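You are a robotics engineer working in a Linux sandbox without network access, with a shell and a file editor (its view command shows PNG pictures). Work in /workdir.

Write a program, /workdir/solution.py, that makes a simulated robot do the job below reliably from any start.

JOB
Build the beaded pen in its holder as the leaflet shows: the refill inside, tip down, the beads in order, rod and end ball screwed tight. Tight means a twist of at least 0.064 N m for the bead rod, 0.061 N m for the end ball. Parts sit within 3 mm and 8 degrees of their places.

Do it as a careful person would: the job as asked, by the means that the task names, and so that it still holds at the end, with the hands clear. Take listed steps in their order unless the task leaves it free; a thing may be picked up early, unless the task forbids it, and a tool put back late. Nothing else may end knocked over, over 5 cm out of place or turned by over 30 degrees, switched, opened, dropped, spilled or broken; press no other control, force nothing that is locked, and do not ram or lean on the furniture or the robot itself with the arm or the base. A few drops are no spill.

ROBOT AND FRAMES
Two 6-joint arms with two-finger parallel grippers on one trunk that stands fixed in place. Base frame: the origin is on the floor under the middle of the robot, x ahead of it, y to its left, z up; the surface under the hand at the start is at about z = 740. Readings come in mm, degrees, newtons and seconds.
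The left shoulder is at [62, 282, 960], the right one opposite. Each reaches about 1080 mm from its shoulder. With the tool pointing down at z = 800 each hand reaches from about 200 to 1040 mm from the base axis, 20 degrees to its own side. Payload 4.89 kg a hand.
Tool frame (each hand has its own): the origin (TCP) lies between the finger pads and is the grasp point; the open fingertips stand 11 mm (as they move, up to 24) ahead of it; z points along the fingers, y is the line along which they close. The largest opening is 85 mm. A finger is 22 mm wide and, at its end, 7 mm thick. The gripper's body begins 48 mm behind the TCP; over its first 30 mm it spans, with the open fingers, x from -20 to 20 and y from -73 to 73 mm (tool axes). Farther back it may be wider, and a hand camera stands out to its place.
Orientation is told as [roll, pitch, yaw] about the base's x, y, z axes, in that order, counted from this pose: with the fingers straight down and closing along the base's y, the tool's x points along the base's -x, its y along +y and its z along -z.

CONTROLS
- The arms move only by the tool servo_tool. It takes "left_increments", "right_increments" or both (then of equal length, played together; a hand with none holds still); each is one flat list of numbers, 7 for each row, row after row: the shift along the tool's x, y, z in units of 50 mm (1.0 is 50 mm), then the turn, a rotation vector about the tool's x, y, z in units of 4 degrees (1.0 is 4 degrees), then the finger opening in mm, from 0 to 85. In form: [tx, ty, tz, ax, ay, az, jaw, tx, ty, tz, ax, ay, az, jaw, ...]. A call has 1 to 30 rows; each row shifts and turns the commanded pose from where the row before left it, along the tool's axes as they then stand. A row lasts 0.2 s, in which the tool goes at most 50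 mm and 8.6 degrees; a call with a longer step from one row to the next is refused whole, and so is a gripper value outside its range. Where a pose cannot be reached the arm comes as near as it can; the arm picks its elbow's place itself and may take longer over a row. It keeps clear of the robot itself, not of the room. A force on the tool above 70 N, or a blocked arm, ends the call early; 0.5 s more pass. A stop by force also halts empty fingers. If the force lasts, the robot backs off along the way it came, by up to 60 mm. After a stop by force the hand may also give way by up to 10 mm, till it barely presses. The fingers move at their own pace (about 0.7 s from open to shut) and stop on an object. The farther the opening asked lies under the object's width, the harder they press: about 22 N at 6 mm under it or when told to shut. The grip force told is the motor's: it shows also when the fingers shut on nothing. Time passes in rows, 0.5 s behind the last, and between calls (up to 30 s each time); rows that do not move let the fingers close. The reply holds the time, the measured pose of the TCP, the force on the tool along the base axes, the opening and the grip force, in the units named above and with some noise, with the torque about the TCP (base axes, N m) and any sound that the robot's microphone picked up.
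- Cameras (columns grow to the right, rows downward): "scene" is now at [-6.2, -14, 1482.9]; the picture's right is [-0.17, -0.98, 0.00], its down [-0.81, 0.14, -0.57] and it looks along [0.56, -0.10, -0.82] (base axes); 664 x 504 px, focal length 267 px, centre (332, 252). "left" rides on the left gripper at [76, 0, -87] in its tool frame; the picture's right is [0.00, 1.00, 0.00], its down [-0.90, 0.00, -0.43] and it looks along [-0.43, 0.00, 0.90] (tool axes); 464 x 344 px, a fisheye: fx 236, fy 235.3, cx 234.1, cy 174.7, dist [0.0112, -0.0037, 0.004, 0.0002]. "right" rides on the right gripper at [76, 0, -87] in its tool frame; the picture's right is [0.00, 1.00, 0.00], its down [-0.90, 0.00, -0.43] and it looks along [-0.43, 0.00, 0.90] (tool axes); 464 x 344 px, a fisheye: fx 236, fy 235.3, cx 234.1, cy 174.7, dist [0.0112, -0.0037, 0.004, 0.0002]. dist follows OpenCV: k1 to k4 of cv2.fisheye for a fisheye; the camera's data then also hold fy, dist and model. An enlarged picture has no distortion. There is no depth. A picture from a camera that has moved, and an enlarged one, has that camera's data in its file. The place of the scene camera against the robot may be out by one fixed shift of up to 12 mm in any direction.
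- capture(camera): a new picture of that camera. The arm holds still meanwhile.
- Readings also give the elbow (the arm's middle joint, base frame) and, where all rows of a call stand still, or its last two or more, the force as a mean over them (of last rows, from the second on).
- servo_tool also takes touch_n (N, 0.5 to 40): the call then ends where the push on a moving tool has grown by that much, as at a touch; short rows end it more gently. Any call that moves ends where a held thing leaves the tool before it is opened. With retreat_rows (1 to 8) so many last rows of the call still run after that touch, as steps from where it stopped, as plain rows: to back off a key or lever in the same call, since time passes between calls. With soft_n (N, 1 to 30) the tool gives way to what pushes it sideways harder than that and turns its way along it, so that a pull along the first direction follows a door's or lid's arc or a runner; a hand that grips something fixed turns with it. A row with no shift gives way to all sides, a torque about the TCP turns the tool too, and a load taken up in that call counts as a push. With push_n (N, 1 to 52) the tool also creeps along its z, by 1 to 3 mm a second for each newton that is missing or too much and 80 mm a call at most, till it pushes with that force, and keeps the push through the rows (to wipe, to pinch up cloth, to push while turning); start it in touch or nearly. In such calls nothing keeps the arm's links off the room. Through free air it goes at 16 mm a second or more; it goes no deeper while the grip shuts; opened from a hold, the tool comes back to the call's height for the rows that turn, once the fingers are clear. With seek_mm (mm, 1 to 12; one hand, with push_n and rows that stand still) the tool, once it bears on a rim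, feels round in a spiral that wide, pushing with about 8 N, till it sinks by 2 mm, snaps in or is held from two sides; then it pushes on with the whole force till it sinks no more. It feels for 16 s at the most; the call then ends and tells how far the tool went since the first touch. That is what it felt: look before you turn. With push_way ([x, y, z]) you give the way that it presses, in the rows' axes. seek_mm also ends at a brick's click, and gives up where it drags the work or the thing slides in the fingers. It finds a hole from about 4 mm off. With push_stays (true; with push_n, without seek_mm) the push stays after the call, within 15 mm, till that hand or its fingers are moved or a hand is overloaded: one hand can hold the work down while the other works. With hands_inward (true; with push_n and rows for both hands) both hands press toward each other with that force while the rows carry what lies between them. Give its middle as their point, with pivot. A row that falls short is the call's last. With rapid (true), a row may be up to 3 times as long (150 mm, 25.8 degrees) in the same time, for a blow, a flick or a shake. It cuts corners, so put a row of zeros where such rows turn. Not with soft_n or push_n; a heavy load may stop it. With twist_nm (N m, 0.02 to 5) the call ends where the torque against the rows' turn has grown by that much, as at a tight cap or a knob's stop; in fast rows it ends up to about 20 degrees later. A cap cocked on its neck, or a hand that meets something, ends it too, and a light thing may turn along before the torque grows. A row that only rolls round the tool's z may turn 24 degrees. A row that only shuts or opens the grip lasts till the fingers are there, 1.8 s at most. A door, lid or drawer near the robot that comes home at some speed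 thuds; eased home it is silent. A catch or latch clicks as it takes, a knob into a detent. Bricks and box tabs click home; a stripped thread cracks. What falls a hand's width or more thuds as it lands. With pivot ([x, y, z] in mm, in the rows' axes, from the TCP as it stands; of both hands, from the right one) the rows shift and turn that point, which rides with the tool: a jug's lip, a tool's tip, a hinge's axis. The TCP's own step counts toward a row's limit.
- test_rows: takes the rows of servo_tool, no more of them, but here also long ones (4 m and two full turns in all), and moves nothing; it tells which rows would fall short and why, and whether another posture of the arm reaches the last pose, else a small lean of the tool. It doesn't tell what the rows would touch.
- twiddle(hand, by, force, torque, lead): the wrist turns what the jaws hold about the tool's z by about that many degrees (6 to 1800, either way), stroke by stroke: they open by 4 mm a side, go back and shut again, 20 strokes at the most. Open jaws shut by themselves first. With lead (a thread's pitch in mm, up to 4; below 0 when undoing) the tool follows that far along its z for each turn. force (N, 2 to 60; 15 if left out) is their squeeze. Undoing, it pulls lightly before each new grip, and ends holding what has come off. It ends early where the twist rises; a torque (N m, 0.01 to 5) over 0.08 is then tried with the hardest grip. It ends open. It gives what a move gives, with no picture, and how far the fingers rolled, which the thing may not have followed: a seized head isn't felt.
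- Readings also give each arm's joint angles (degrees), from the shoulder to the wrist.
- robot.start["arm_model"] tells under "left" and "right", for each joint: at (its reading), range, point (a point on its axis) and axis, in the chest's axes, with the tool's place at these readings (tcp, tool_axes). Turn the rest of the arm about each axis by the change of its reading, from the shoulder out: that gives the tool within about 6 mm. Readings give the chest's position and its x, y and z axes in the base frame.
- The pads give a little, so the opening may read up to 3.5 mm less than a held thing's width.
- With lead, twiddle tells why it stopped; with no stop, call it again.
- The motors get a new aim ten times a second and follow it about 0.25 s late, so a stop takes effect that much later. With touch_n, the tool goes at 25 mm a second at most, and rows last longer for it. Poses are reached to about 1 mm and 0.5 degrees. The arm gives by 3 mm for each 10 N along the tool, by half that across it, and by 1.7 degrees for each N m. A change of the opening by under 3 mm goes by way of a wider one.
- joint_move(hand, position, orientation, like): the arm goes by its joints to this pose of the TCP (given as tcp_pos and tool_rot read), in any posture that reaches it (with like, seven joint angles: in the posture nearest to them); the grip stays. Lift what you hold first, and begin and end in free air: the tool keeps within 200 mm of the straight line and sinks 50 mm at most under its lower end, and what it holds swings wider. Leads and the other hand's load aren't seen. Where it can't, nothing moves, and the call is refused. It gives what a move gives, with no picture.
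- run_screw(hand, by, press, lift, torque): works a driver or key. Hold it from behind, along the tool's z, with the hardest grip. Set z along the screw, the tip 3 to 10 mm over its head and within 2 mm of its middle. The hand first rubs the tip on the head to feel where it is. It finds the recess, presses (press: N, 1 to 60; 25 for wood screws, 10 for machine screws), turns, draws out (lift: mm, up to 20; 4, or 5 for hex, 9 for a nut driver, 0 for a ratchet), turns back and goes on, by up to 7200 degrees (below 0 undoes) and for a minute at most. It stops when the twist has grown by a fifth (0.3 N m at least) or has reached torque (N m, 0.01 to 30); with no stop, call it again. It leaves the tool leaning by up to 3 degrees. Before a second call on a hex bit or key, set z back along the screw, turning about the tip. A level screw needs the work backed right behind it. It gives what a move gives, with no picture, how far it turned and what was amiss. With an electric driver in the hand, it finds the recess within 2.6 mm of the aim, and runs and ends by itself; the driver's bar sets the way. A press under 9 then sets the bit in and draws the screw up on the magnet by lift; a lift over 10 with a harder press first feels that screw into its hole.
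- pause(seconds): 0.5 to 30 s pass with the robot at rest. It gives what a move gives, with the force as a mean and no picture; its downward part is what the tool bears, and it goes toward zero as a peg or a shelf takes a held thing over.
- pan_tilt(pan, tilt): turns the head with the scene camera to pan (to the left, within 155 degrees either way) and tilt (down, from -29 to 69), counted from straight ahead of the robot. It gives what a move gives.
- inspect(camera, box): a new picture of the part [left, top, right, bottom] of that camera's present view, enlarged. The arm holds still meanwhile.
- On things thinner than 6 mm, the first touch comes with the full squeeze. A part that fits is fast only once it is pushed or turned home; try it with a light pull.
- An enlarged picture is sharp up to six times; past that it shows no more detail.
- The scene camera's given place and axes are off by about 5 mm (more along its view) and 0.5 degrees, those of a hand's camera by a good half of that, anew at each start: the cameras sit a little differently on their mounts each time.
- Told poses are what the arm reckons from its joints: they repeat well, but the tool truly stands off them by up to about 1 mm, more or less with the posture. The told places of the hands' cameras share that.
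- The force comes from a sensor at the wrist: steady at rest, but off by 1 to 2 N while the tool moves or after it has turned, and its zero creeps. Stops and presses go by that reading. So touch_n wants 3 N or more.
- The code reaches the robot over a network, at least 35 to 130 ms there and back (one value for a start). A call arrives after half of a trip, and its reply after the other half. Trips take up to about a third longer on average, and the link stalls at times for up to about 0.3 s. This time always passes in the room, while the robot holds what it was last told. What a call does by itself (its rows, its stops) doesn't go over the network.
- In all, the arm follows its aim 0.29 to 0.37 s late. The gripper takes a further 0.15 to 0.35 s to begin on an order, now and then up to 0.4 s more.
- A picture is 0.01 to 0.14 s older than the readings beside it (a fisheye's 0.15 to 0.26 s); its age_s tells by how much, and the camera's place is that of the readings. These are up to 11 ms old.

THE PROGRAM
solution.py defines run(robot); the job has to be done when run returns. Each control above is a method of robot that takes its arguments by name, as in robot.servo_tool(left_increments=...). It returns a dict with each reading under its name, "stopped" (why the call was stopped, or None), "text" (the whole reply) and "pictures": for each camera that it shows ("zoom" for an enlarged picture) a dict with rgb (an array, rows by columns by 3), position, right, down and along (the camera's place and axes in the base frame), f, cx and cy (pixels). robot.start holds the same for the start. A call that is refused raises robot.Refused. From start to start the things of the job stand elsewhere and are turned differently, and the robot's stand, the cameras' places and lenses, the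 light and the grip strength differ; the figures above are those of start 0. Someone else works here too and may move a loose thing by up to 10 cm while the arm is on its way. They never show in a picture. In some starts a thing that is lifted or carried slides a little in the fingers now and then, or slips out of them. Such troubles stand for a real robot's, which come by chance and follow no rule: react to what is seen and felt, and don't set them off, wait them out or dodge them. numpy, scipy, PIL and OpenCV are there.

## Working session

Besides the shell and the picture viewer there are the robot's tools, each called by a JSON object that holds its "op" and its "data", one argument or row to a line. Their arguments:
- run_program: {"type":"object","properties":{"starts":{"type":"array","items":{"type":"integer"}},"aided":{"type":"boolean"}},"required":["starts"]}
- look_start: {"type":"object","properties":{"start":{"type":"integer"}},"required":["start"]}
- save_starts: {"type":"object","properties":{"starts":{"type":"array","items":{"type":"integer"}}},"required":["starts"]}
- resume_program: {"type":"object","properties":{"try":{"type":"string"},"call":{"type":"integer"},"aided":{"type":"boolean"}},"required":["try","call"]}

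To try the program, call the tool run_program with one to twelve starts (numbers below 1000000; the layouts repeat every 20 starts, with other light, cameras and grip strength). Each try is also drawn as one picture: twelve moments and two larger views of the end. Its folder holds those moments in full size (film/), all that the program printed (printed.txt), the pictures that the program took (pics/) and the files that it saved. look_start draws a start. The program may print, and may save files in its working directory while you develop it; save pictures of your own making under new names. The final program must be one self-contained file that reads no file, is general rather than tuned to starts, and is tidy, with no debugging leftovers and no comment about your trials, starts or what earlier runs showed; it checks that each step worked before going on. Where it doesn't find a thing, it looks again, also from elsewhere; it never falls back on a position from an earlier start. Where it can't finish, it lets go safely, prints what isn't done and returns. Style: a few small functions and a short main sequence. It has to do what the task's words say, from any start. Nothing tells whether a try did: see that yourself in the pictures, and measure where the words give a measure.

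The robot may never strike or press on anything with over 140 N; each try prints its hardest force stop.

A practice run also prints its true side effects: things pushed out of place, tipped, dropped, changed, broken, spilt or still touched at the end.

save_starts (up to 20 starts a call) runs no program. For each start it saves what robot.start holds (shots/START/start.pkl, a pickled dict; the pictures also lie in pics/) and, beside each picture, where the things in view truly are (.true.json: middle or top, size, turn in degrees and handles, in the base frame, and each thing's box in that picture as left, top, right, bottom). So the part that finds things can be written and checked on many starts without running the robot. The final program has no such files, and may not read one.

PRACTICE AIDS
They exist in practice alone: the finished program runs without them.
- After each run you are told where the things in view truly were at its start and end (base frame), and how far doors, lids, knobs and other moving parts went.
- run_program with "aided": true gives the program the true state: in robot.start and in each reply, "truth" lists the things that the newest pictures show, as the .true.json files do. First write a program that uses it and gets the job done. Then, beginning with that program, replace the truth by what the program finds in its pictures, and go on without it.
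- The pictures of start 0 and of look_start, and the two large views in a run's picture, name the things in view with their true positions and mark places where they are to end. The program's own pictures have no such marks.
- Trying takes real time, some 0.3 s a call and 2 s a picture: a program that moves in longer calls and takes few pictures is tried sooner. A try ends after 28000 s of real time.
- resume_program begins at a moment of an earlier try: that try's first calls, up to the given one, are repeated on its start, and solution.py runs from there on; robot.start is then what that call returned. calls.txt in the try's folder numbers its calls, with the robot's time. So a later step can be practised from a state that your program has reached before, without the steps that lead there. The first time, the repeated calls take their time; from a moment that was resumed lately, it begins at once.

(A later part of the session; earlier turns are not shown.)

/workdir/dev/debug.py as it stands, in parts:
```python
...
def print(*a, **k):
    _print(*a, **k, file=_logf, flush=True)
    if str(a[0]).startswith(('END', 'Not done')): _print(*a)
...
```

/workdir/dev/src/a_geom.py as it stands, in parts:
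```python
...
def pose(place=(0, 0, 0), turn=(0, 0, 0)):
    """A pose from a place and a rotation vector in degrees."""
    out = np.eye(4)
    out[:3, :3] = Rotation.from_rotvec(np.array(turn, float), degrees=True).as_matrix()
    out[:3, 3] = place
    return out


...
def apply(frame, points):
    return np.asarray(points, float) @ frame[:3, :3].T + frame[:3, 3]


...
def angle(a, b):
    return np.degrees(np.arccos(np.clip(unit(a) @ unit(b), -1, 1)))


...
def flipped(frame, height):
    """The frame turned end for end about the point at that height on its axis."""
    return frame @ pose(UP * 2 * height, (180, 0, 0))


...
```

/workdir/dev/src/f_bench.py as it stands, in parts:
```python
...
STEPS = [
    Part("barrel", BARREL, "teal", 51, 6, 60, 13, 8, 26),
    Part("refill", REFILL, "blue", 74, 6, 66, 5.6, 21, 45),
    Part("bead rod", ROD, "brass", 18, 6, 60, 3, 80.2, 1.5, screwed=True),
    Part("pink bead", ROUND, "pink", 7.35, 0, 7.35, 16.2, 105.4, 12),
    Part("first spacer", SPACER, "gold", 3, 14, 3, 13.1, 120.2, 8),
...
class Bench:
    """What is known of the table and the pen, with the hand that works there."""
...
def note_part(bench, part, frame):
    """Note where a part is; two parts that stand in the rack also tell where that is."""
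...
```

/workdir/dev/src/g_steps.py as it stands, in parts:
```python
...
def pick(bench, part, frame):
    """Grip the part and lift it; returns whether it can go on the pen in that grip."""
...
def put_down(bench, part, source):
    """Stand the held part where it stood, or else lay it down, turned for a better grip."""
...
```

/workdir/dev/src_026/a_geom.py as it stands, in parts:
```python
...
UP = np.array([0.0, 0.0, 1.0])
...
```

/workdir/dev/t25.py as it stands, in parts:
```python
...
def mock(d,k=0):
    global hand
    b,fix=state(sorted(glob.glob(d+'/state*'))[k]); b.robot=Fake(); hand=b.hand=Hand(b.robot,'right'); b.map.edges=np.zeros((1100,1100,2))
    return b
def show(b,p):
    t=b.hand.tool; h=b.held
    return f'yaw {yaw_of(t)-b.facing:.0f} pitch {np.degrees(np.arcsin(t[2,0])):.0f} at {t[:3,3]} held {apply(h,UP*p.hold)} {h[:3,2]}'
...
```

```bash
cd /workdir && cat dev/src/g_steps*
```

```text
# ---------------------------------------------------------------- finding a part

def trace(bench, views, part, ray):
    """The pose of a long part on a line of sight, however it lies, from its sides and colours."""
    heights, bands = np.arange(1.5, part.length, 3), BANDS[part.shape]
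    coloured = {(view, colour): cv2.GaussianBlur(np.float32(unlike(tints(view.rgb) - bench.map.wood, [colour]) < 0.2), (0, 0), 4)
                for view, (colour, _, _) in product(views, bands)}

    def axes(x):
        marks = at_height(ray, np.interp(x[:, 2:3], [-1, 1], [bench.table, ray[0][2] + 40])) + x[:, :3] * (10, 10, 0)
        return marks[:, None] + unit(x[:, None, 3:]) * (heights - part.mark)[:, None]

    def score(x):
        points = axes(x)
        total = (points[..., 2].min(1) - bench.table).clip(max=0)
        for view in views:
            side = unit(np.cross(x[:, None, 3:], view.eye - points)) * part.shape.radius(heights)[:, None]
            total += sum(view.edge_along(points + way * side, 3.0).clip(-0.2, 0.7).mean(1) for way in (-1, 1))
            shares = [view.sample(coloured[view, colour], points[:, (low < heights) & (heights < high)]).mean(1)
                      for colour, low, high in bands]
            total += np.log(np.add(shares, 0.2)).mean(0)
        return total

    first, second = axes(climb(score, np.ones(6), 30000, 25)[None])[0, :2]
    return pin(swing(UP, second - first), UP * heights[0], first)


def fit_standing(bench, part, ray):
    """Views of a long part that stands in the rack, its pose and the share of it found."""
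    guess, six = pose(ray[0] - UP * part.mark), part.shape is BARREL
    views = list(islice(bench.views(apply(guess, UP * part.length * 0.6), 50, near=110), 2))
    return views, *best_fit(views, replace(part.shape, middle=part.mark), spun(guess) if six else [guess],
                            (8, 8, 2, 4, 4, 12 * six), floor=bench.table + 37 * (part.shape is not ROD))


def fit_fallen(bench, part, ray):
    """The same for a long part that may lie any way."""
    views = list(islice(bench.views(at_height(ray, (bench.table + ray[0][2]) / 2), 100, near=110), 2))
    guess = trace(bench, views, part, ray)
    views += islice(bench.views(apply(guess, UP * part.length / 2), 55, near=110), 2)
    guesses = spun(guess) + spun(flipped(guess, 44)) if part.shape is BARREL else [guess]      # its ends look alike
    return views, *best_fit(views, replace(part.shape, middle=part.length / 2), guesses, (3, 3, 6, 5, 5, 12), axes=guess)


def fit_bead(bench, part, ray):
    """The same for a short part. One that fits a round bead better is not it."""
    looks, spot, shape = bench.views(ray[0], 30), ray[0], part.shape
    views, globe = list(islice(looks, 2)), replace(shape if shape.balls else ROUND, rings=[])
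    frame, match = locate(views, globe, pose(spot - UP * globe.middle), (8, 8, 10, 0, 0, 0))
    if not shape.balls:
        rival, (frame, match) = match, locate(views, shape, pose(spot - UP * shape.middle), (8, 8, 10, 4, 4, 0))
        if rival < 0.75 and match < 0.7:
            guesses = [pin(pose(turn=UP * turn) @ pose(turn=(0, lean, 0)), UP * shape.middle, spot)
                       for lean, turn in product((30, 60, 90), range(0, 360, 40))]
            leaning, share = locate(views, shape, best_fit(views, shape, guesses, (8, 8, 10, 18, 18, 18))[0], (1, 1, 1, 8, 8, 8))
            frame, match = (leaning, share) if share > match + 0.08 else (frame, match)
        return views, frame, match * (match > rival)
    if match > FOUND and bench.shows(views, apply(frame, UP * part.mark), part) and (shape is ROUND or frame[2, 3] < bench.table + 11):
        while (hole := bore(views, frame, shape))[1] < 0.55 and len(views) < 5:
            views.append(next(looks))
        if hole[1] > 0.25 or shape is ROUND:
            frame, _ = locate(views, shape, hole[0], (0.4, 0.4, 0.4, 5, 5, 5))
    return views, frame, match


def find(bench, part, afresh):
    """The part's pose: from the last survey, or from a new one and with more places tried."""
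    if afresh:
        survey(bench)
    rays = sightings(bench, part)[:5 if afresh else 3]
    rays[2:2] = [(apply(bench.pen, UP * (mouth(bench)[2] + part.mark - 4)), UP)] * afresh      # caught on the pen
    rays[:0] = [(bench.laid.pop(part), UP)] if part in bench.laid else []
    for ray in rays:
        for fit in [fit_standing, fit_fallen][:1 + afresh] if part.long else [fit_bead]:
            with suppress(Trouble):
                views, frame, match = fit(bench, part, ray)
                if match > FOUND and bench.shows(views, apply(frame, UP * part.mark), part):
                    sunk = max(bench.table - p[2] + r * norm(frame[:2, 2]) for p, r in part.slices(frame))
                    return raised(frame, max(sunk, 0))
        bench.missed[part].append(ray[0])
    raise Trouble("it is not to be seen")


# ---------------------------------------------------------------- picking it up and putting it down

def upright(part, held):
    """The part's pose in the hand; one with two like ends is taken the way up that suits."""
    return flipped(held, part.hold) if not part.long and not part.screwed and held[2, 2] > 0.4 * held[0, 2] else held


def lean_of(part, held):
    """How far the hand must lean to set the held part on the pen; None if that grip does not serve."""
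    x, y, z = held[:3, 2]
    lean = np.degrees(np.arctan2(x, -z))
    return lean if part in STEPS and abs(y) < 0.2 and -56 < lean < 95 else None


def grips(bench, part, frame):
    """Ways to grip the part, each with a cost. Those that only serve to move it cost the most."""
    hexagonal = part.shape is BARREL and frame[2, 2] > 0.9
    first = heading(frame[:3, 1] if hexagonal else frame[:3, 2])
    for yaw, pitch in product(first + np.arange(0, 360, 60 if hexagonal else 10), PITCHES):
        tool = aim(yaw, pitch)
        held = upright(part, inv(tool) @ frame)
        lean, askew = lean_of(part, held), abs(held[1, 2])
        if part.shape.balls or (askew > 0.99 if part.width == part.length else askew < 0.2):
            cost = abs((yaw - bench.facing + 180) % 360 - 180) / 200 + abs(pitch) / 40 + askew * 6 * (lean is not None)
            cost += 25 if lean is None else abs(lean) / 25 * part.screwed + (lean / 38) ** 2 + 2 * (lean < -25)
            for aside, past in product((0, -3.5, 3.5, -7, 7), (7.4, 5.9, 4.4, 2.9, 1.9)):
                yield (cost + aside ** 2 / (100 if part.long and frame[2, 2] < 0.5 else 25) + (7.4 - past) ** 2 / 12,
                       pin(tool, (aside, 0, fingertip(part.width) - past), apply(frame, UP * part.hold)))


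def approach(bench, part, frame):
    """Bring the open fingers over the part; returns the grip, and the part as it will be held.

    Where there is no room for the usual grip, it is gripped at another height or by its ends.
    """
    spot = apply(frame, UP * part.hold)
    own = [b for b in bench.blocks(*bench.things.keys() - {"pegs"}) if norm(b[:2] - spot[:2]) < 12]
    blocks = [b for b in bench.blocks(part.name) if b not in own]
    ways = [part] + [replace(part, hold=z, width=2 * part.shape.radius(z)) for z in (40, 19) if part.long]
    for way in ways + [replace(part, width=part.length, hold=part.length / 2)] * (part.shape is not ROD):
        jaw = min(way.width + 8, 85)
        with suppress(Trouble):
            return bench.go(roomiest(grips(bench, way, frame), blocks, gripper(jaw), 8), jaw, above=35), way
    raise Trouble("there is no room to grip it")


def pick(bench, part, frame):
    """Grip the part and lift it; returns whether it can go on the pen in that grip."""
    note_part(bench, part, frame)
    hand, (grip, way) = bench.hand, approach(bench, part, frame)
    spot = apply(frame, UP * way.hold)
    now, match = locate([hand.look(spot, 25)], part.shape, frame, (1.5, 1.5, 0, 0, 0, 0), floor=spot[2] - 25)
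    if match < 0.3:
        raise Trouble("it is no longer where it was")
    hand.reach(pose(now[:3, 3] - frame[:3, 3]) @ grip, touch_n=5)
    hand.reach(jaw=0, rest=3)
    if not way.width - 4 < hand.width < way.width + 2.5:
        raise Trouble("the fingers missed it")
    held = upright(part, inv(hand.tool) @ now)
    axis, middle = held[:3, 2], apply(held, UP * way.hold) * (1, 0, 1)
    if not part.shape.balls and abs(axis[1]) < 0.5:                  # the flat pads straighten it
        held = swing(axis, axis * (1, 0, 1)) @ held
    bench.held = pin(held, UP * way.hold, middle)
    del bench.things[part.name]
    bench.map.erase(apply(frame, UP * part.mark))
    hand.reach(raised(hand.goal, 45 if part.long else 25), stride=15, rest=0)
    return lean_of(way, bench.held) is not None


def held_points(bench, part):
    """Points on the outside of the held part, in the tool's frame."""
    return [p + r * np.vstack([np.eye(3), -np.eye(3)]) for p, r in part.slices(bench.held)]


def free_place(bench, part):
    """Where to lay a part. The ball would roll hole up on the table, so it goes on a hole of the rack."""
    if part.shape is BALL and bench.rack is not None:
        return apply(bench.rack, 35 * UP)
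    centre = bench.holder[:3, 3]
    places = apply(pose(centre, UP * bench.facing), list(product(range(-140, 61, 20), range(-200, 201, 20), [0])))
    return max(places, key=lambda p: min(clearance(bench.blocks("table"), p[None] - 100 * UP), 90) - norm(p - centre) / 20)


def put_down(bench, part, source):
    """Stand the held part where it stood, or else lay it down, turned for a better grip."""
    hand, held, options = bench.hand, bench.held, []
    if part.long and source[2, 2] > 0.95:
        goals = [source @ inv(held)]
    else:
        place = free_place(bench, part)
        for turn, pitch in product(range(-150, 151, 30), PITCHES):
            tool = pin(aim(bench.facing + turn, pitch), apply(held, UP * part.length / 2), place + UP * part.radius)
            drop = max(place[2] + 2 - apply(tool, gripper(part.width))[:, 2].min(), 0)
            amiss = abs(angle((tool @ held)[:3, 2], UP) - (90 if part.long else 60 * part.screwed))
            options.append((amiss / 10 + drop / 3 + abs(pitch) / 60 + abs(turn) / 200, raised(tool, drop)))
        goals = roomiest(options, bench.blocks("table"), gripper(part.width), 20)
    hand.move(bench.go(goals, 0, above=45, load=held_points(bench, part)), touch_n=4)
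    bench.laid[part] = apply(hand.tool @ held, UP * part.mark)


def let_go(bench):
    """Open the fingers and lift them clear."""
    hand, bench.held = bench.hand, None
    hand.move(jaw=hand.jaw or min(hand.width + 10, 85), rest=3)
    hand.move(raised(hand.goal, 30), stride=15, rest=0)


# ---------------------------------------------------------------- putting it on the pen

def mouth(bench):
    """The shape that takes the next part, the height of its foot and the height of its top."""
    base = bench.built[0 if len(bench.built) < 3 else 2] if bench.built else None
    return (base.shape, base.seat, base.seat + base.length) if base else (POST, 0, POST.middle)


def lean_pen(bench, point):
    """The pen has play in its socket: lean its axis so that it passes through the point."""
    pivot = apply(bench.holder, UP * 30)
    bench.pen = pin(swing(UP, point - pivot) @ bench.holder, UP * 30, pivot)


def measure_mouth(bench, views):
    """Refine the pen's lean from the outline of what takes the next part."""
    shape, foot, top = mouth(bench)
    shape = replace(upon(shape, foot, [(p.shape, p.seat) for p in bench.built]), middle=top - foot)
    frame, match = locate(views, shape, bench.pen @ pose(UP * foot), (1.6, 1.6, 0.3, 0, 0, 0), floor=bench.table + top - 30)
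    if match > 0.5:
        lean_pen(bench, apply(frame, UP * shape.middle))


def measure_held(bench, part):
    """Measure the part's pose in the hand, for it may have slid; returns the picture."""
    hand, guess = bench.hand, bench.hand.tool @ bench.held
    view = hand.look(apply(guess, UP * (part.length / 2 - 6)), 48 if part.long else 24)
    shape, roll = replace(part.shape, middle=part.hold), 12 if part.shape is ROUND else 2
    frame, match = locate([view], shape, guess, (3, 0.8, 3, roll, 10, roll), axes=hand.tool)
    if match < 0.6:
        wider = best_fit([view], shape, spun(guess), (8, 0.8, 8, roll, 30, roll), axes=hand.tool)
        frame, match = max((frame, match + 0.05), wider, key=lambda fit: fit[1])
    if match < 0.35 or not hand.holding:
        raise Trouble("it does not show in the fingers")
    bench.held = inv(hand.tool) @ frame
    return view


def over_pen(bench, part, height, yaw):
    """The tool's pose that holds the part on the pen's axis with its foot at that height."""
    spin = yaw - yaw_of(bench.pen @ pose(UP * height) @ inv(bench.held))
    if part.shape is BARREL:
        spin = round(spin / 60) * 60
    return bench.pen @ pose(UP * height, UP * spin) @ inv(bench.held)


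def overlap(bench):
    """How far the held part reaches past the top of what takes it."""
    return mouth(bench)[2] - (inv(bench.pen) @ bench.hand.tool @ bench.held)[2, 3]


def rock(bench):
    """Press lightly while circling and rocking, so that the barrel's corners find the socket's."""
    hand, socket = bench.hand, bench.holder @ pose(UP * POST.middle)
    sways = [pose(0.7 * np.array([np.cos(n), np.sin(n), 0]), UP * 6 * np.sin(n * np.pi / 7)) for n in range(28)]
    hand.move(*[socket @ sway @ inv(socket) @ hand.goal for sway in sways], hand.goal,
              push_n=5, push_way=[float(v) for v in -hand.goal[2, :3]])


def insert(bench, part):
    """Carry the part to the pen, line it up and lower it until it is well engaged."""
    hand, top = bench.hand, mouth(bench)[2]
    lowest = max(part.seat - 2, top - 57) if part.long or part.screwed else max(part.seat + 4, top - 58)
    options = [(abs(turn - 50 * part.screwed) / 100, over_pen(bench, part, lowest, bench.facing + turn))
               for turn in range(-180, 180, 20)]
    yaw = yaw_of(bench.go(roomiest(options, bench.blocks("pen", "holder"), gripper(part.width), 40), 0,
                          above=bench.tall + 17 - lowest, load=held_points(bench, part)))
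    for nudge in ((0, 0), (0, 0), (1.2, 0), (-1.2, 0), (0, 1), (0, -1), (2.4, 0), (-2.4, 0)):
        view = measure_held(bench, part)
        if bench.built:
            measure_mouth(bench, [view])
        shift = pose(apply(aim(yaw), (*nudge, 0)))
        hand.reach(shift @ over_pen(bench, part, bench.tall + 4, yaw))
        hand.move(shift @ over_pen(bench, part, lowest, yaw), touch_n=4)
        if part.shape is BARREL and 10 < overlap(bench) < part.enter:
            rock(bench)
        if overlap(bench) > part.enter:
            return
        hand.reach(over_pen(bench, part, bench.tall + 17, yaw), stride=15, rest=2)
    raise Trouble("it does not go on")


def catch_thread(bench):
    """Give the held part a first turn on its thread, so that it stays when it is let go."""
    hand = bench.hand
    if angle(hand.tool[:3, 2], -UP) < 15:
        turns = [bench.pen @ pose(-UP * a / 300, -UP * a) @ inv(bench.pen) for a in range(7, 155, 7)]
        hand.move(*[turn @ hand.goal for turn in turns])


def put_on(bench, part, afresh):
    """Fetch the part and set it on the pen; if that cannot be done in this grip, put it down."""
    source = find(bench, part, afresh)
    with suppress(Trouble):
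        if pick(bench, part, source):
            insert(bench, part)
            return catch_thread(bench) if part.screwed else None
    if bench.held is not None and bench.hand.holding:
        put_down(bench, part, source)


def on_pen(bench, part):
    """Look at the pen; returns how far above its seat the part is (endless if it is not on it)."""
    shape = upon(part.shape, part.seat, [(p.shape, p.seat) for p in bench.built])
    bench.built.append(part)
    try:
        views = list(islice(bench.views(apply(bench.pen, UP * (bench.tall + max(part.seat, bench.tall - 75)) / 2), 45), 2))
        frame, match = locate(views, shape, bench.pen @ pose(UP * (part.seat + 1)), (5, 5, 5, 2, 2, 0), floor=bench.table + 56)
        if match < 0.5 or not bench.shows(views, apply(frame, UP * part.mark), part):
            return np.inf
        lean_pen(bench, apply(frame, UP * (part.length if part.long else part.hold)))
        if not part.screwed:
            measure_mouth(bench, views)
        return frame[2, 3] - bench.table - part.seat
    finally:
        bench.built.pop()


def tighten(bench, part):
    """Grip the part on its axis and turn it; returns whether the twist rose."""
    hand = bench.hand
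    level = part.seat + (20 if part.shape is ROD else 3) + FINGERTIP
    grip = bench.pen @ pose(UP * level) @ inv(pose(turn=turn_of(bench.holder))) @ aim(bench.facing + 60)
    bench.go([grip], 22, above=part.seat + part.length + 45 - level)
    hand.reach(grip, touch_n=5)
    for _ in range(4):
        if stopped := hand.read(bench.robot.twiddle(hand="right", by=1800, force=20, torque=0.1,
                                                    lead=1.0 if part.shape is ROD else 0.5)):
            return "twist" in stopped
    return False


def add(bench, part):
    """Put one part on the pen, and try again for as long as it is not seen in its place."""
    rise = np.inf
    for attempt in range(ATTEMPTS):
        tight = not part.screwed
        with suppress(Trouble):
            if part.screwed and rise < 6:
                tight = tighten(bench, part)
            else:
                put_on(bench, part, afresh=attempt > 0)
        let_go(bench)
        with suppress(Trouble):
            rise = on_pen(bench, part)
            if tight and abs(rise) < (1.5 if part.screwed else 2.2):
                return bench.built.append(part)
    raise Trouble(f"the {part.name} could not be put in its place")


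def run(robot):
    bench = Bench(robot)
    try:
        set_up(bench)
        for part in STEPS:
            add(bench, part)
    except (Trouble, robot.Refused) as trouble:
        print("Not done:", ", ".join(part.name for part in STEPS[len(bench.built):]), "-", trouble)
    bench.hand.move(raised(bench.hand.goal, max(1050 - bench.hand.goal[2, 3], 0)))
```

```bash
cd /workdir && cat dev/debug.py dev/drop.py dev/t25.py dev/log.sh dev/build.sh
```

```text
# ==== DEV ONLY
import time as _time, pickle as _pickle, os as _os, sys as _sys
from PIL import Image as _I, ImageDraw as _D
np.set_printoptions(precision=2, suppress=True, linewidth=200)
_S = dict(n=0, part='', calls=0, bench=None, trouble=0)
_print, _logf = print, open('log.txt', 'w')
def print(*a, **k):
    _print(*a, **k, file=_logf, flush=True)
    if str(a[0]).startswith(('END', 'Not done')): _print(*a)
def _ov(view, shape, frame, floor, text, guess):
    im = _I.fromarray((255 * (view.rgb / 255) ** .75).astype(np.uint8)); D = _D.Draw(im)
    for fr, c in ((guess, (0, 90, 255)), (frame, (0, 255, 0))):
        for u, v in view.pixels(outline(view, shape, fr, floor)[0]): D.rectangle([u, v, u + (c[1] > 200), v + (c[1] > 200)], fill=c)
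    D.text((3, 3), text, fill=(255, 0, 255)); return im
_locate = locate
def locate(views, shape, guess, reach, axes=np.eye(4), floor=-np.inf):
    f, m = _locate(views, shape, guess, reach, axes, floor)
    fr = _sys._getframe(1); who = fr.f_code.co_name
    while who.startswith(('<', 'best_fit')): fr = fr.f_back; who = fr.f_code.co_name
    _S['n'] += 1; mid = UP * shape.middle
    d = (apply(f, mid) - apply(guess, mid)) @ axes[:3, :3]; t = turn_of(f @ inv(guess)) @ axes[:3, :3]
    if m > .45 or not who.startswith('fit_'): print(f"    fit{_S['n']} {who} m={m:.2f} at", apply(f, mid), 'tilt %.1f' % angle(f[:3, 2], UP), 'd', d, t.round(1))
    if who != 'calibrate' and (m > .45 and (who != 'fit_bead' or max(reach) < 15) or not who.startswith('fit_')):
        for i, v in enumerate(views): _ov(v, shape, f, floor, f"{_S['n']} {_S['part']} {who} {m:.2f}", guess).save(f"fit{_S['n']:03d}{'ab'[i%2]}_{who}.jpg", quality=88)
    return f, m
_bore = bore
def bore(*a, **k):
    r = _bore(*a, **k); print('    bore', r[0][:3, 2], round(r[1], 2)); return r
_read = Hand.read
def _r(self, reply):
    s = _read(self, reply)
    ex = [l for l in reply['text'].split('\n') if l.startswith(('heard', 'fingers', 'strokes'))]
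    if s or ex: print('    !', _S['calls'], 'TOUCH' if s and 'changed by as much' in s else s, ex, self.tool[:3, 3], 'F', reply[self.side + '_force'], 'w', self.width)
    return s
Hand.read = _r
_reach = Hand.reach
def _rc(self, *g, **k):
    try: return _reach(self, *g, **k)
    except Trouble as t:
        print('    REACH', t, 'goal', g[-1][:3, 3] if g else None, 'yaw %.0f' % yaw_of(g[-1]) if g else None, 'tool', self.tool[:3, 3], 'yaw %.0f' % yaw_of(self.tool), _S['last'].get('right_joint angles')); raise
Hand.reach = _rc
_shows = Bench.shows
def _sh(self, views, point, part):
    r = _shows(self, views, point, part); o = []
    for view in views:
        spread = RNG.uniform(-1, 1, (1, 200, 2)) @ view.camera[:3, :2].T * min(part.radius * 0.65, 5)
        o.append((np.median(tints(view.sample(view.rgb, point + spread)[0]), 0) - self.map.wood)[:2])
    print('    tint', part.name, r, '%.2f' % unlike(np.array(o), [part.colour]).min(), *o); return r
Bench.shows = _sh
_Sinit = Survey.__init__
_COL = np.array([(230,200,150),(190,160,110),(90,110,140),(0,0,0),(255,255,255),(200,200,200),(100,40,10),(255,120,0),(180,160,0),(255,255,0),(0,255,0),(0,200,200),(0,0,255),(255,0,150),(150,0,255),(130,130,130)], np.uint8)
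def _si(self, views, around):
    _Sinit(self, views, around); _S['n'] += 1
    _I.fromarray(_COL[self.labels].transpose(1, 0, 2)[::-1, ::-1]).save(f"fit{_S['n']:03d}_survey.png"); print('    survey', _S['n'], 'wood', self.wood)
Survey.__init__ = _si
def _trace(name, after=None):
    f = globals()[name]
    def g(bench, *a, **k):
        _S['bench'] = bench
        if a and isinstance(a[0], Part): _S['part'] = a[0].name
        print(f"[{_S['calls']}] {name} {_S['part']}")
        if name in ('add', 'insert', 'screw', 'check', 'pick'):
            st = {k: v for k, v in vars(bench).items() if k not in ('robot', 'hand', 'map', 'built', 'missed', 'laid')}
            if hasattr(bench.map, 'labels'): bench.map.labels = bench.map.labels.astype(np.uint8)
            if name == 'add': _pickle.dump((st, len(bench.built), bench.hand.fix, bench.hand.mount, None, {k: v for k, v in vars(bench.map).items() if k not in ('tint', 'edges')}), __import__('gzip').open(f"state{_S['calls']:03d}.pkl.gz", 'wb'))
        try: r = f(bench, *a, **k)
        except Trouble as t: print(f"  TROUBLE in {name} {_S['part']} [{_S['calls']}]: {t}"); _S['trouble'] += 1; 'no room' in str(t) and _pickle.dump((bench.things, bench.pen, len(bench.built), a[1], bench.table, bench.facing), open(f"noroom{_S['calls']:03d}.pkl", 'wb')); raise
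        if after: after(bench, r)
        return r
    globals()[name] = g
def _held(b, _):
    h = b.held
    p = [s for s in STEPS if s.name == _S['part']][0]
    print('    tool', b.hand.tool[:3, 3], 'yaw %.0f' % yaw_of(b.hand.tool), 'tilt %.0f' % angle(-b.hand.tool[:3, 2], UP), 'w', b.hand.width, 'held', apply(h, UP * p.hold), h[:3, 2], 'foot', apply(inv(b.pen) @ b.hand.tool @ h, (0, 0, 0)))
_trace('calibrate', lambda b, r: print('    holder', b.holder[:3, 3], heading(b.holder[:3, 0]).round(1), 'fix', b.hand.fix[:3, 3], turn_of(b.hand.fix), 'facing', b.facing))
_trace('survey'); _trace('find'); _trace('add'); _trace('pick', _held); _trace('insert', _held); _trace('tighten', lambda b, r: print('    tight', r)); _trace('put_down'); _trace('catch_thread'); _trace('rock', lambda b, r: print('    rocked', b.hand.tool[:3, 3], _S['last']['right_force'], b.hand.width))
_trace('on_pen', lambda b, r: print('    RISE', _S['part'], round(r, 2), 'lean %.1f' % angle(b.pen[:3, 2], UP), ''))
class _Robot:
    def __init__(s, r): s._r = r; s.start = r.start; s.Refused = r.Refused
    def __getattr__(s, n):
        f = getattr(s._r, n)
        def g(**k):
            _S['calls'] += 1; r = f(**k)
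            if n == 'test_rows':
                if 'short' in r['text']: print('    cannot', r['text'][29:130])
                return r
            _S['last'] = r; _S['t'] = r.get('time_s', _S.get('t')); return r
        return g
_run = run
def run(robot):
    t0 = _time.time(); _run(_Robot(robot)); print('END built', len(_S['bench'].built), 'troubles', _S['trouble'], 'calls', _S['calls'], 'time', _S['t'], 'real %.0f' % (_time.time() - t0), 'cpu %.0f' % _time.process_time())

# ==== DEV: deliberate drops
_rs = dict(rng=None, todo=None)
_go = Bench.go
def _dropgo(self, goals, jaw, above=0.0, load=()):
    name = _S['part']
    if _sys._getframe(1).f_code.co_name == 'insert' and name in _rs['todo']:
        _rs['todo'].remove(name); hand = self.hand
        goal = next(g for g in goals if hand.can(*self.route(raised(g, above), np.vstack([gripper(hand.width), *load])), g))
        poses = hand.way(self.route(raised(goal, above), np.vstack([gripper(hand.width), *load])))[1:27]; poses += poses[-1:] * 4
        k = int(_rs['rng'].uniform(0, len(poses) - 3)); rows = hand.rows(poses)
        for i in range(k, len(poses)): rows['right_increments'][7 * i + 6] = hand.width + 6
        print(f'  DROP {name} at row {k} of {len(poses) - 4}', poses[min(k + 1, len(poses) - 1)][:3, 3])
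        hand.read(self.robot.servo_tool(**rows)); hand.move(jaw=0, rest=4)
        raise Trouble('dropped on purpose')
    return _go(self, goals, jaw, above, load)
Bench.go = _dropgo
_add = add
def add(bench, part):
    if _rs['long'] and not part.long: raise Trouble('end of the long test')
    try: return _add(bench, part)
    except Trouble as t:
        print('Not done (skipped):', part.name)
        if part.length > 20 or part.screwed: raise
        i = STEPS.index(part)
        for p in STEPS[i + 1:-1]: p.seat -= part.length
        part.seat -= part.length + 1
        bench.built.append(replace(part, shape=Shape([(0, 1), (1, 1)])))
_run2 = run
def run(robot):
    rng = _rs['rng'] = np.random.default_rng(int(abs(np.sum(robot.start['pictures']['scene']['rgb'].astype(int)))) + SALT)
    long = MODE == 'long' or (MODE == 'mix' and rng.random() < 0.35)
    _rs['todo'] = [p.name for p in (STEPS[:3] if long else STEPS[3:])]
    _rs['long'] = long
    _run2(robot)
# offline mock: exercises the code paths with a fake arm
from dev.sv import *
import pickle as pk, dev.vt as V
G=V.run.__globals__
class Fake:
    class Refused(Exception): pass
    def __init__(s):
        s.start=pk.load(open('shots/19/start.pkl','rb')); s.T=pose(s.start['right_tcp_pos'])@aim(0); s.w=85; s.size=0
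    def reply(s):
        R=Rotation.from_matrix((s.T@inv(aim(0)))[:3,:3]).as_euler('xyz',degrees=True)
        return dict(right_tcp_pos=list(s.T[:3,3]),right_tool_rot=list(R),right_gripper_width=s.w,stopped=None,text='')
    def servo_tool(s,right_increments,**k):
        for r in np.reshape(right_increments,(-1,7)):
            assert norm(r[:3])<=1 and norm(r[3:6])*4<=8.6 and 0<=r[6]<=85
            s.T=s.T@pose(r[:3]*50,r[3:6]*4); s.w=max(r[6],s.size)
        return s.reply()
    def test_rows(s,**k): return dict(text='ok')
    def twiddle(s,**k): return {**s.reply(),'stopped':'twist'}
    def inspect(s,camera,box):
        C=s.T@hand.mount
        return dict(pictures=dict(zoom=dict(rgb=np.random.randint(0,255,(128,128,3)),position=C[:3,3],right=C[:3,0],down=C[:3,1],along=C[:3,2],f=100,cx=64,cy=64)))
def mock(d,k=0):
    global hand
    b,fix=state(sorted(glob.glob(d+'/state*'))[k]); b.robot=Fake(); hand=b.hand=Hand(b.robot,'right'); b.map.edges=np.zeros((1100,1100,2))
    return b
def show(b,p):
    t=b.hand.tool; h=b.held
    return f'yaw {yaw_of(t)-b.facing:.0f} pitch {np.degrees(np.arcsin(t[2,0])):.0f} at {t[:3,3]} held {apply(h,UP*p.hold)} {h[:3,2]}'
if __name__=='__main__':
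    G['locate']=lambda views,shape,guess,*a,**k:(guess,.65)
    Bench.shows=lambda *a:True
    for p in STEPS:
        b=mock('runs/025_start39'); b.built=STEPS[:STEPS.index(p)]
        ray=(np.array([560,-80,751.]),np.array([.1,.1,1]))
        for fit in ([fit_standing,fit_fallen] if p.long else [fit_bead]): fit(b,p,ray)
        for name,fr in (('up',pose((520,-120,740))),('lying',pin(pose(turn=(0,90,0)),UP*p.hold,(520,-120,740+p.radius))),('down',flipped(pose((520,-120,740)),p.length/2))):
            t=time.time(); note_part(b,p,fr); b.robot.size=0; 
            oa=G['approach']
            def ap(*a):
                r=oa(*a); b.robot.size=r[1].width; return r
            G['approach']=ap
            try:
                ok=pick(b,p,fr); o=show(b,p)
                try:
                    if ok: insert(b,p); o+=' inserted at '+show(b,p)[:18]; catch_thread(b)
                except Trouble as e: o+=f' [{e}]'
                put_down(b,p,fr); o+='\n      down '+show(b,p)+' axis %.0f'%angle((b.hand.tool@b.held)[:3,2],UP); let_go(b); on_pen(b,p)
            except Trouble as e: o=f'TROUBLE {e}'
            G['approach']=oa
            print(p.name,name,o,'t%.0f'%(time.time()-t),flush=True)
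#!/bin/bash
# short digest of runs: dev/log.sh 016
for d in /workdir/runs/$1_start*; do echo "== $(basename $d)"; grep -E "TROUBLE|REACH|Not done|END|Trace|Error|False|put_down|survey [a-z]|cannot|RISE.*inf|    ! " $d/log.txt | grep -v "TOUCH" | cut -c1-${2:-170}; done
#!/bin/bash
cd /workdir
if [ "$1" = final ]; then cat dev/src/*.py > solution.py; else cat dev/src/*.py dev/debug.py $1 > solution.py; fi
python -c "import ast;ast.parse(open('solution.py').read())" && python -c "import solution" && wc -l solution.py
```

```bash
cd /workdir && dev/build.sh && cat > dev/t26.py <<'E'
from dev.t25 import *
G['locate']=lambda views,shape,guess,*a,**k:(guess,.65)
Bench.shows=lambda *a:True
p=STEPS[-1]
for name,fr in (('up',pose((520,-120,740))),('down',flipped(pose((520,-120,740)),p.length/2))):
    b=mock('runs/025_start39'); b.built=STEPS[:8]
    for s in STEPS[:8]: b.things.pop(s.name,None)
    note_part(b,p,fr); b.robot.size=13
    ok=pick(b,p,fr); print(ok,show(b,p))
    put_down(b,p,fr); print('down',show(b,p),angle((b.hand.tool@b.held)[:3,2],UP), apply(b.hand.tool@b.held,UP*5.4))
E
python -m dev.t26 | grep -v '^\[' 
```

```text
1270 solution.py
True yaw 1 pitch -0 at [ 520.  -120.   791.9] held [-0.   0.  21.5] [-0.  0. -1.]
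down yaw 0 pitch 60 at [506.26  86.48 798.8 ] held [-0.   0.  21.5] [-0.  0. -1.] 60.00000000006618 [489.98  77.46 788.05]
False yaw 1 pitch -0 at [ 520.  -120.   791.5] held [ 0.  0. 20.] [ 0. -0.  1.]
down yaw 0 pitch 60 at [505.96  86.31 798.8 ] held [ 0.  0. 20.] [ 0. -0.  1.] 119.9999999999338 [490.81  77.92 788.8 ]
```

```bash
cd /workdir && (cat dev/drop.py; echo "MODE, SALT, ATTEMPTS = 'long', 2, 7") > dev/x.py; dev/build.sh dev/x.py
```

```text
1306 solution.py
```

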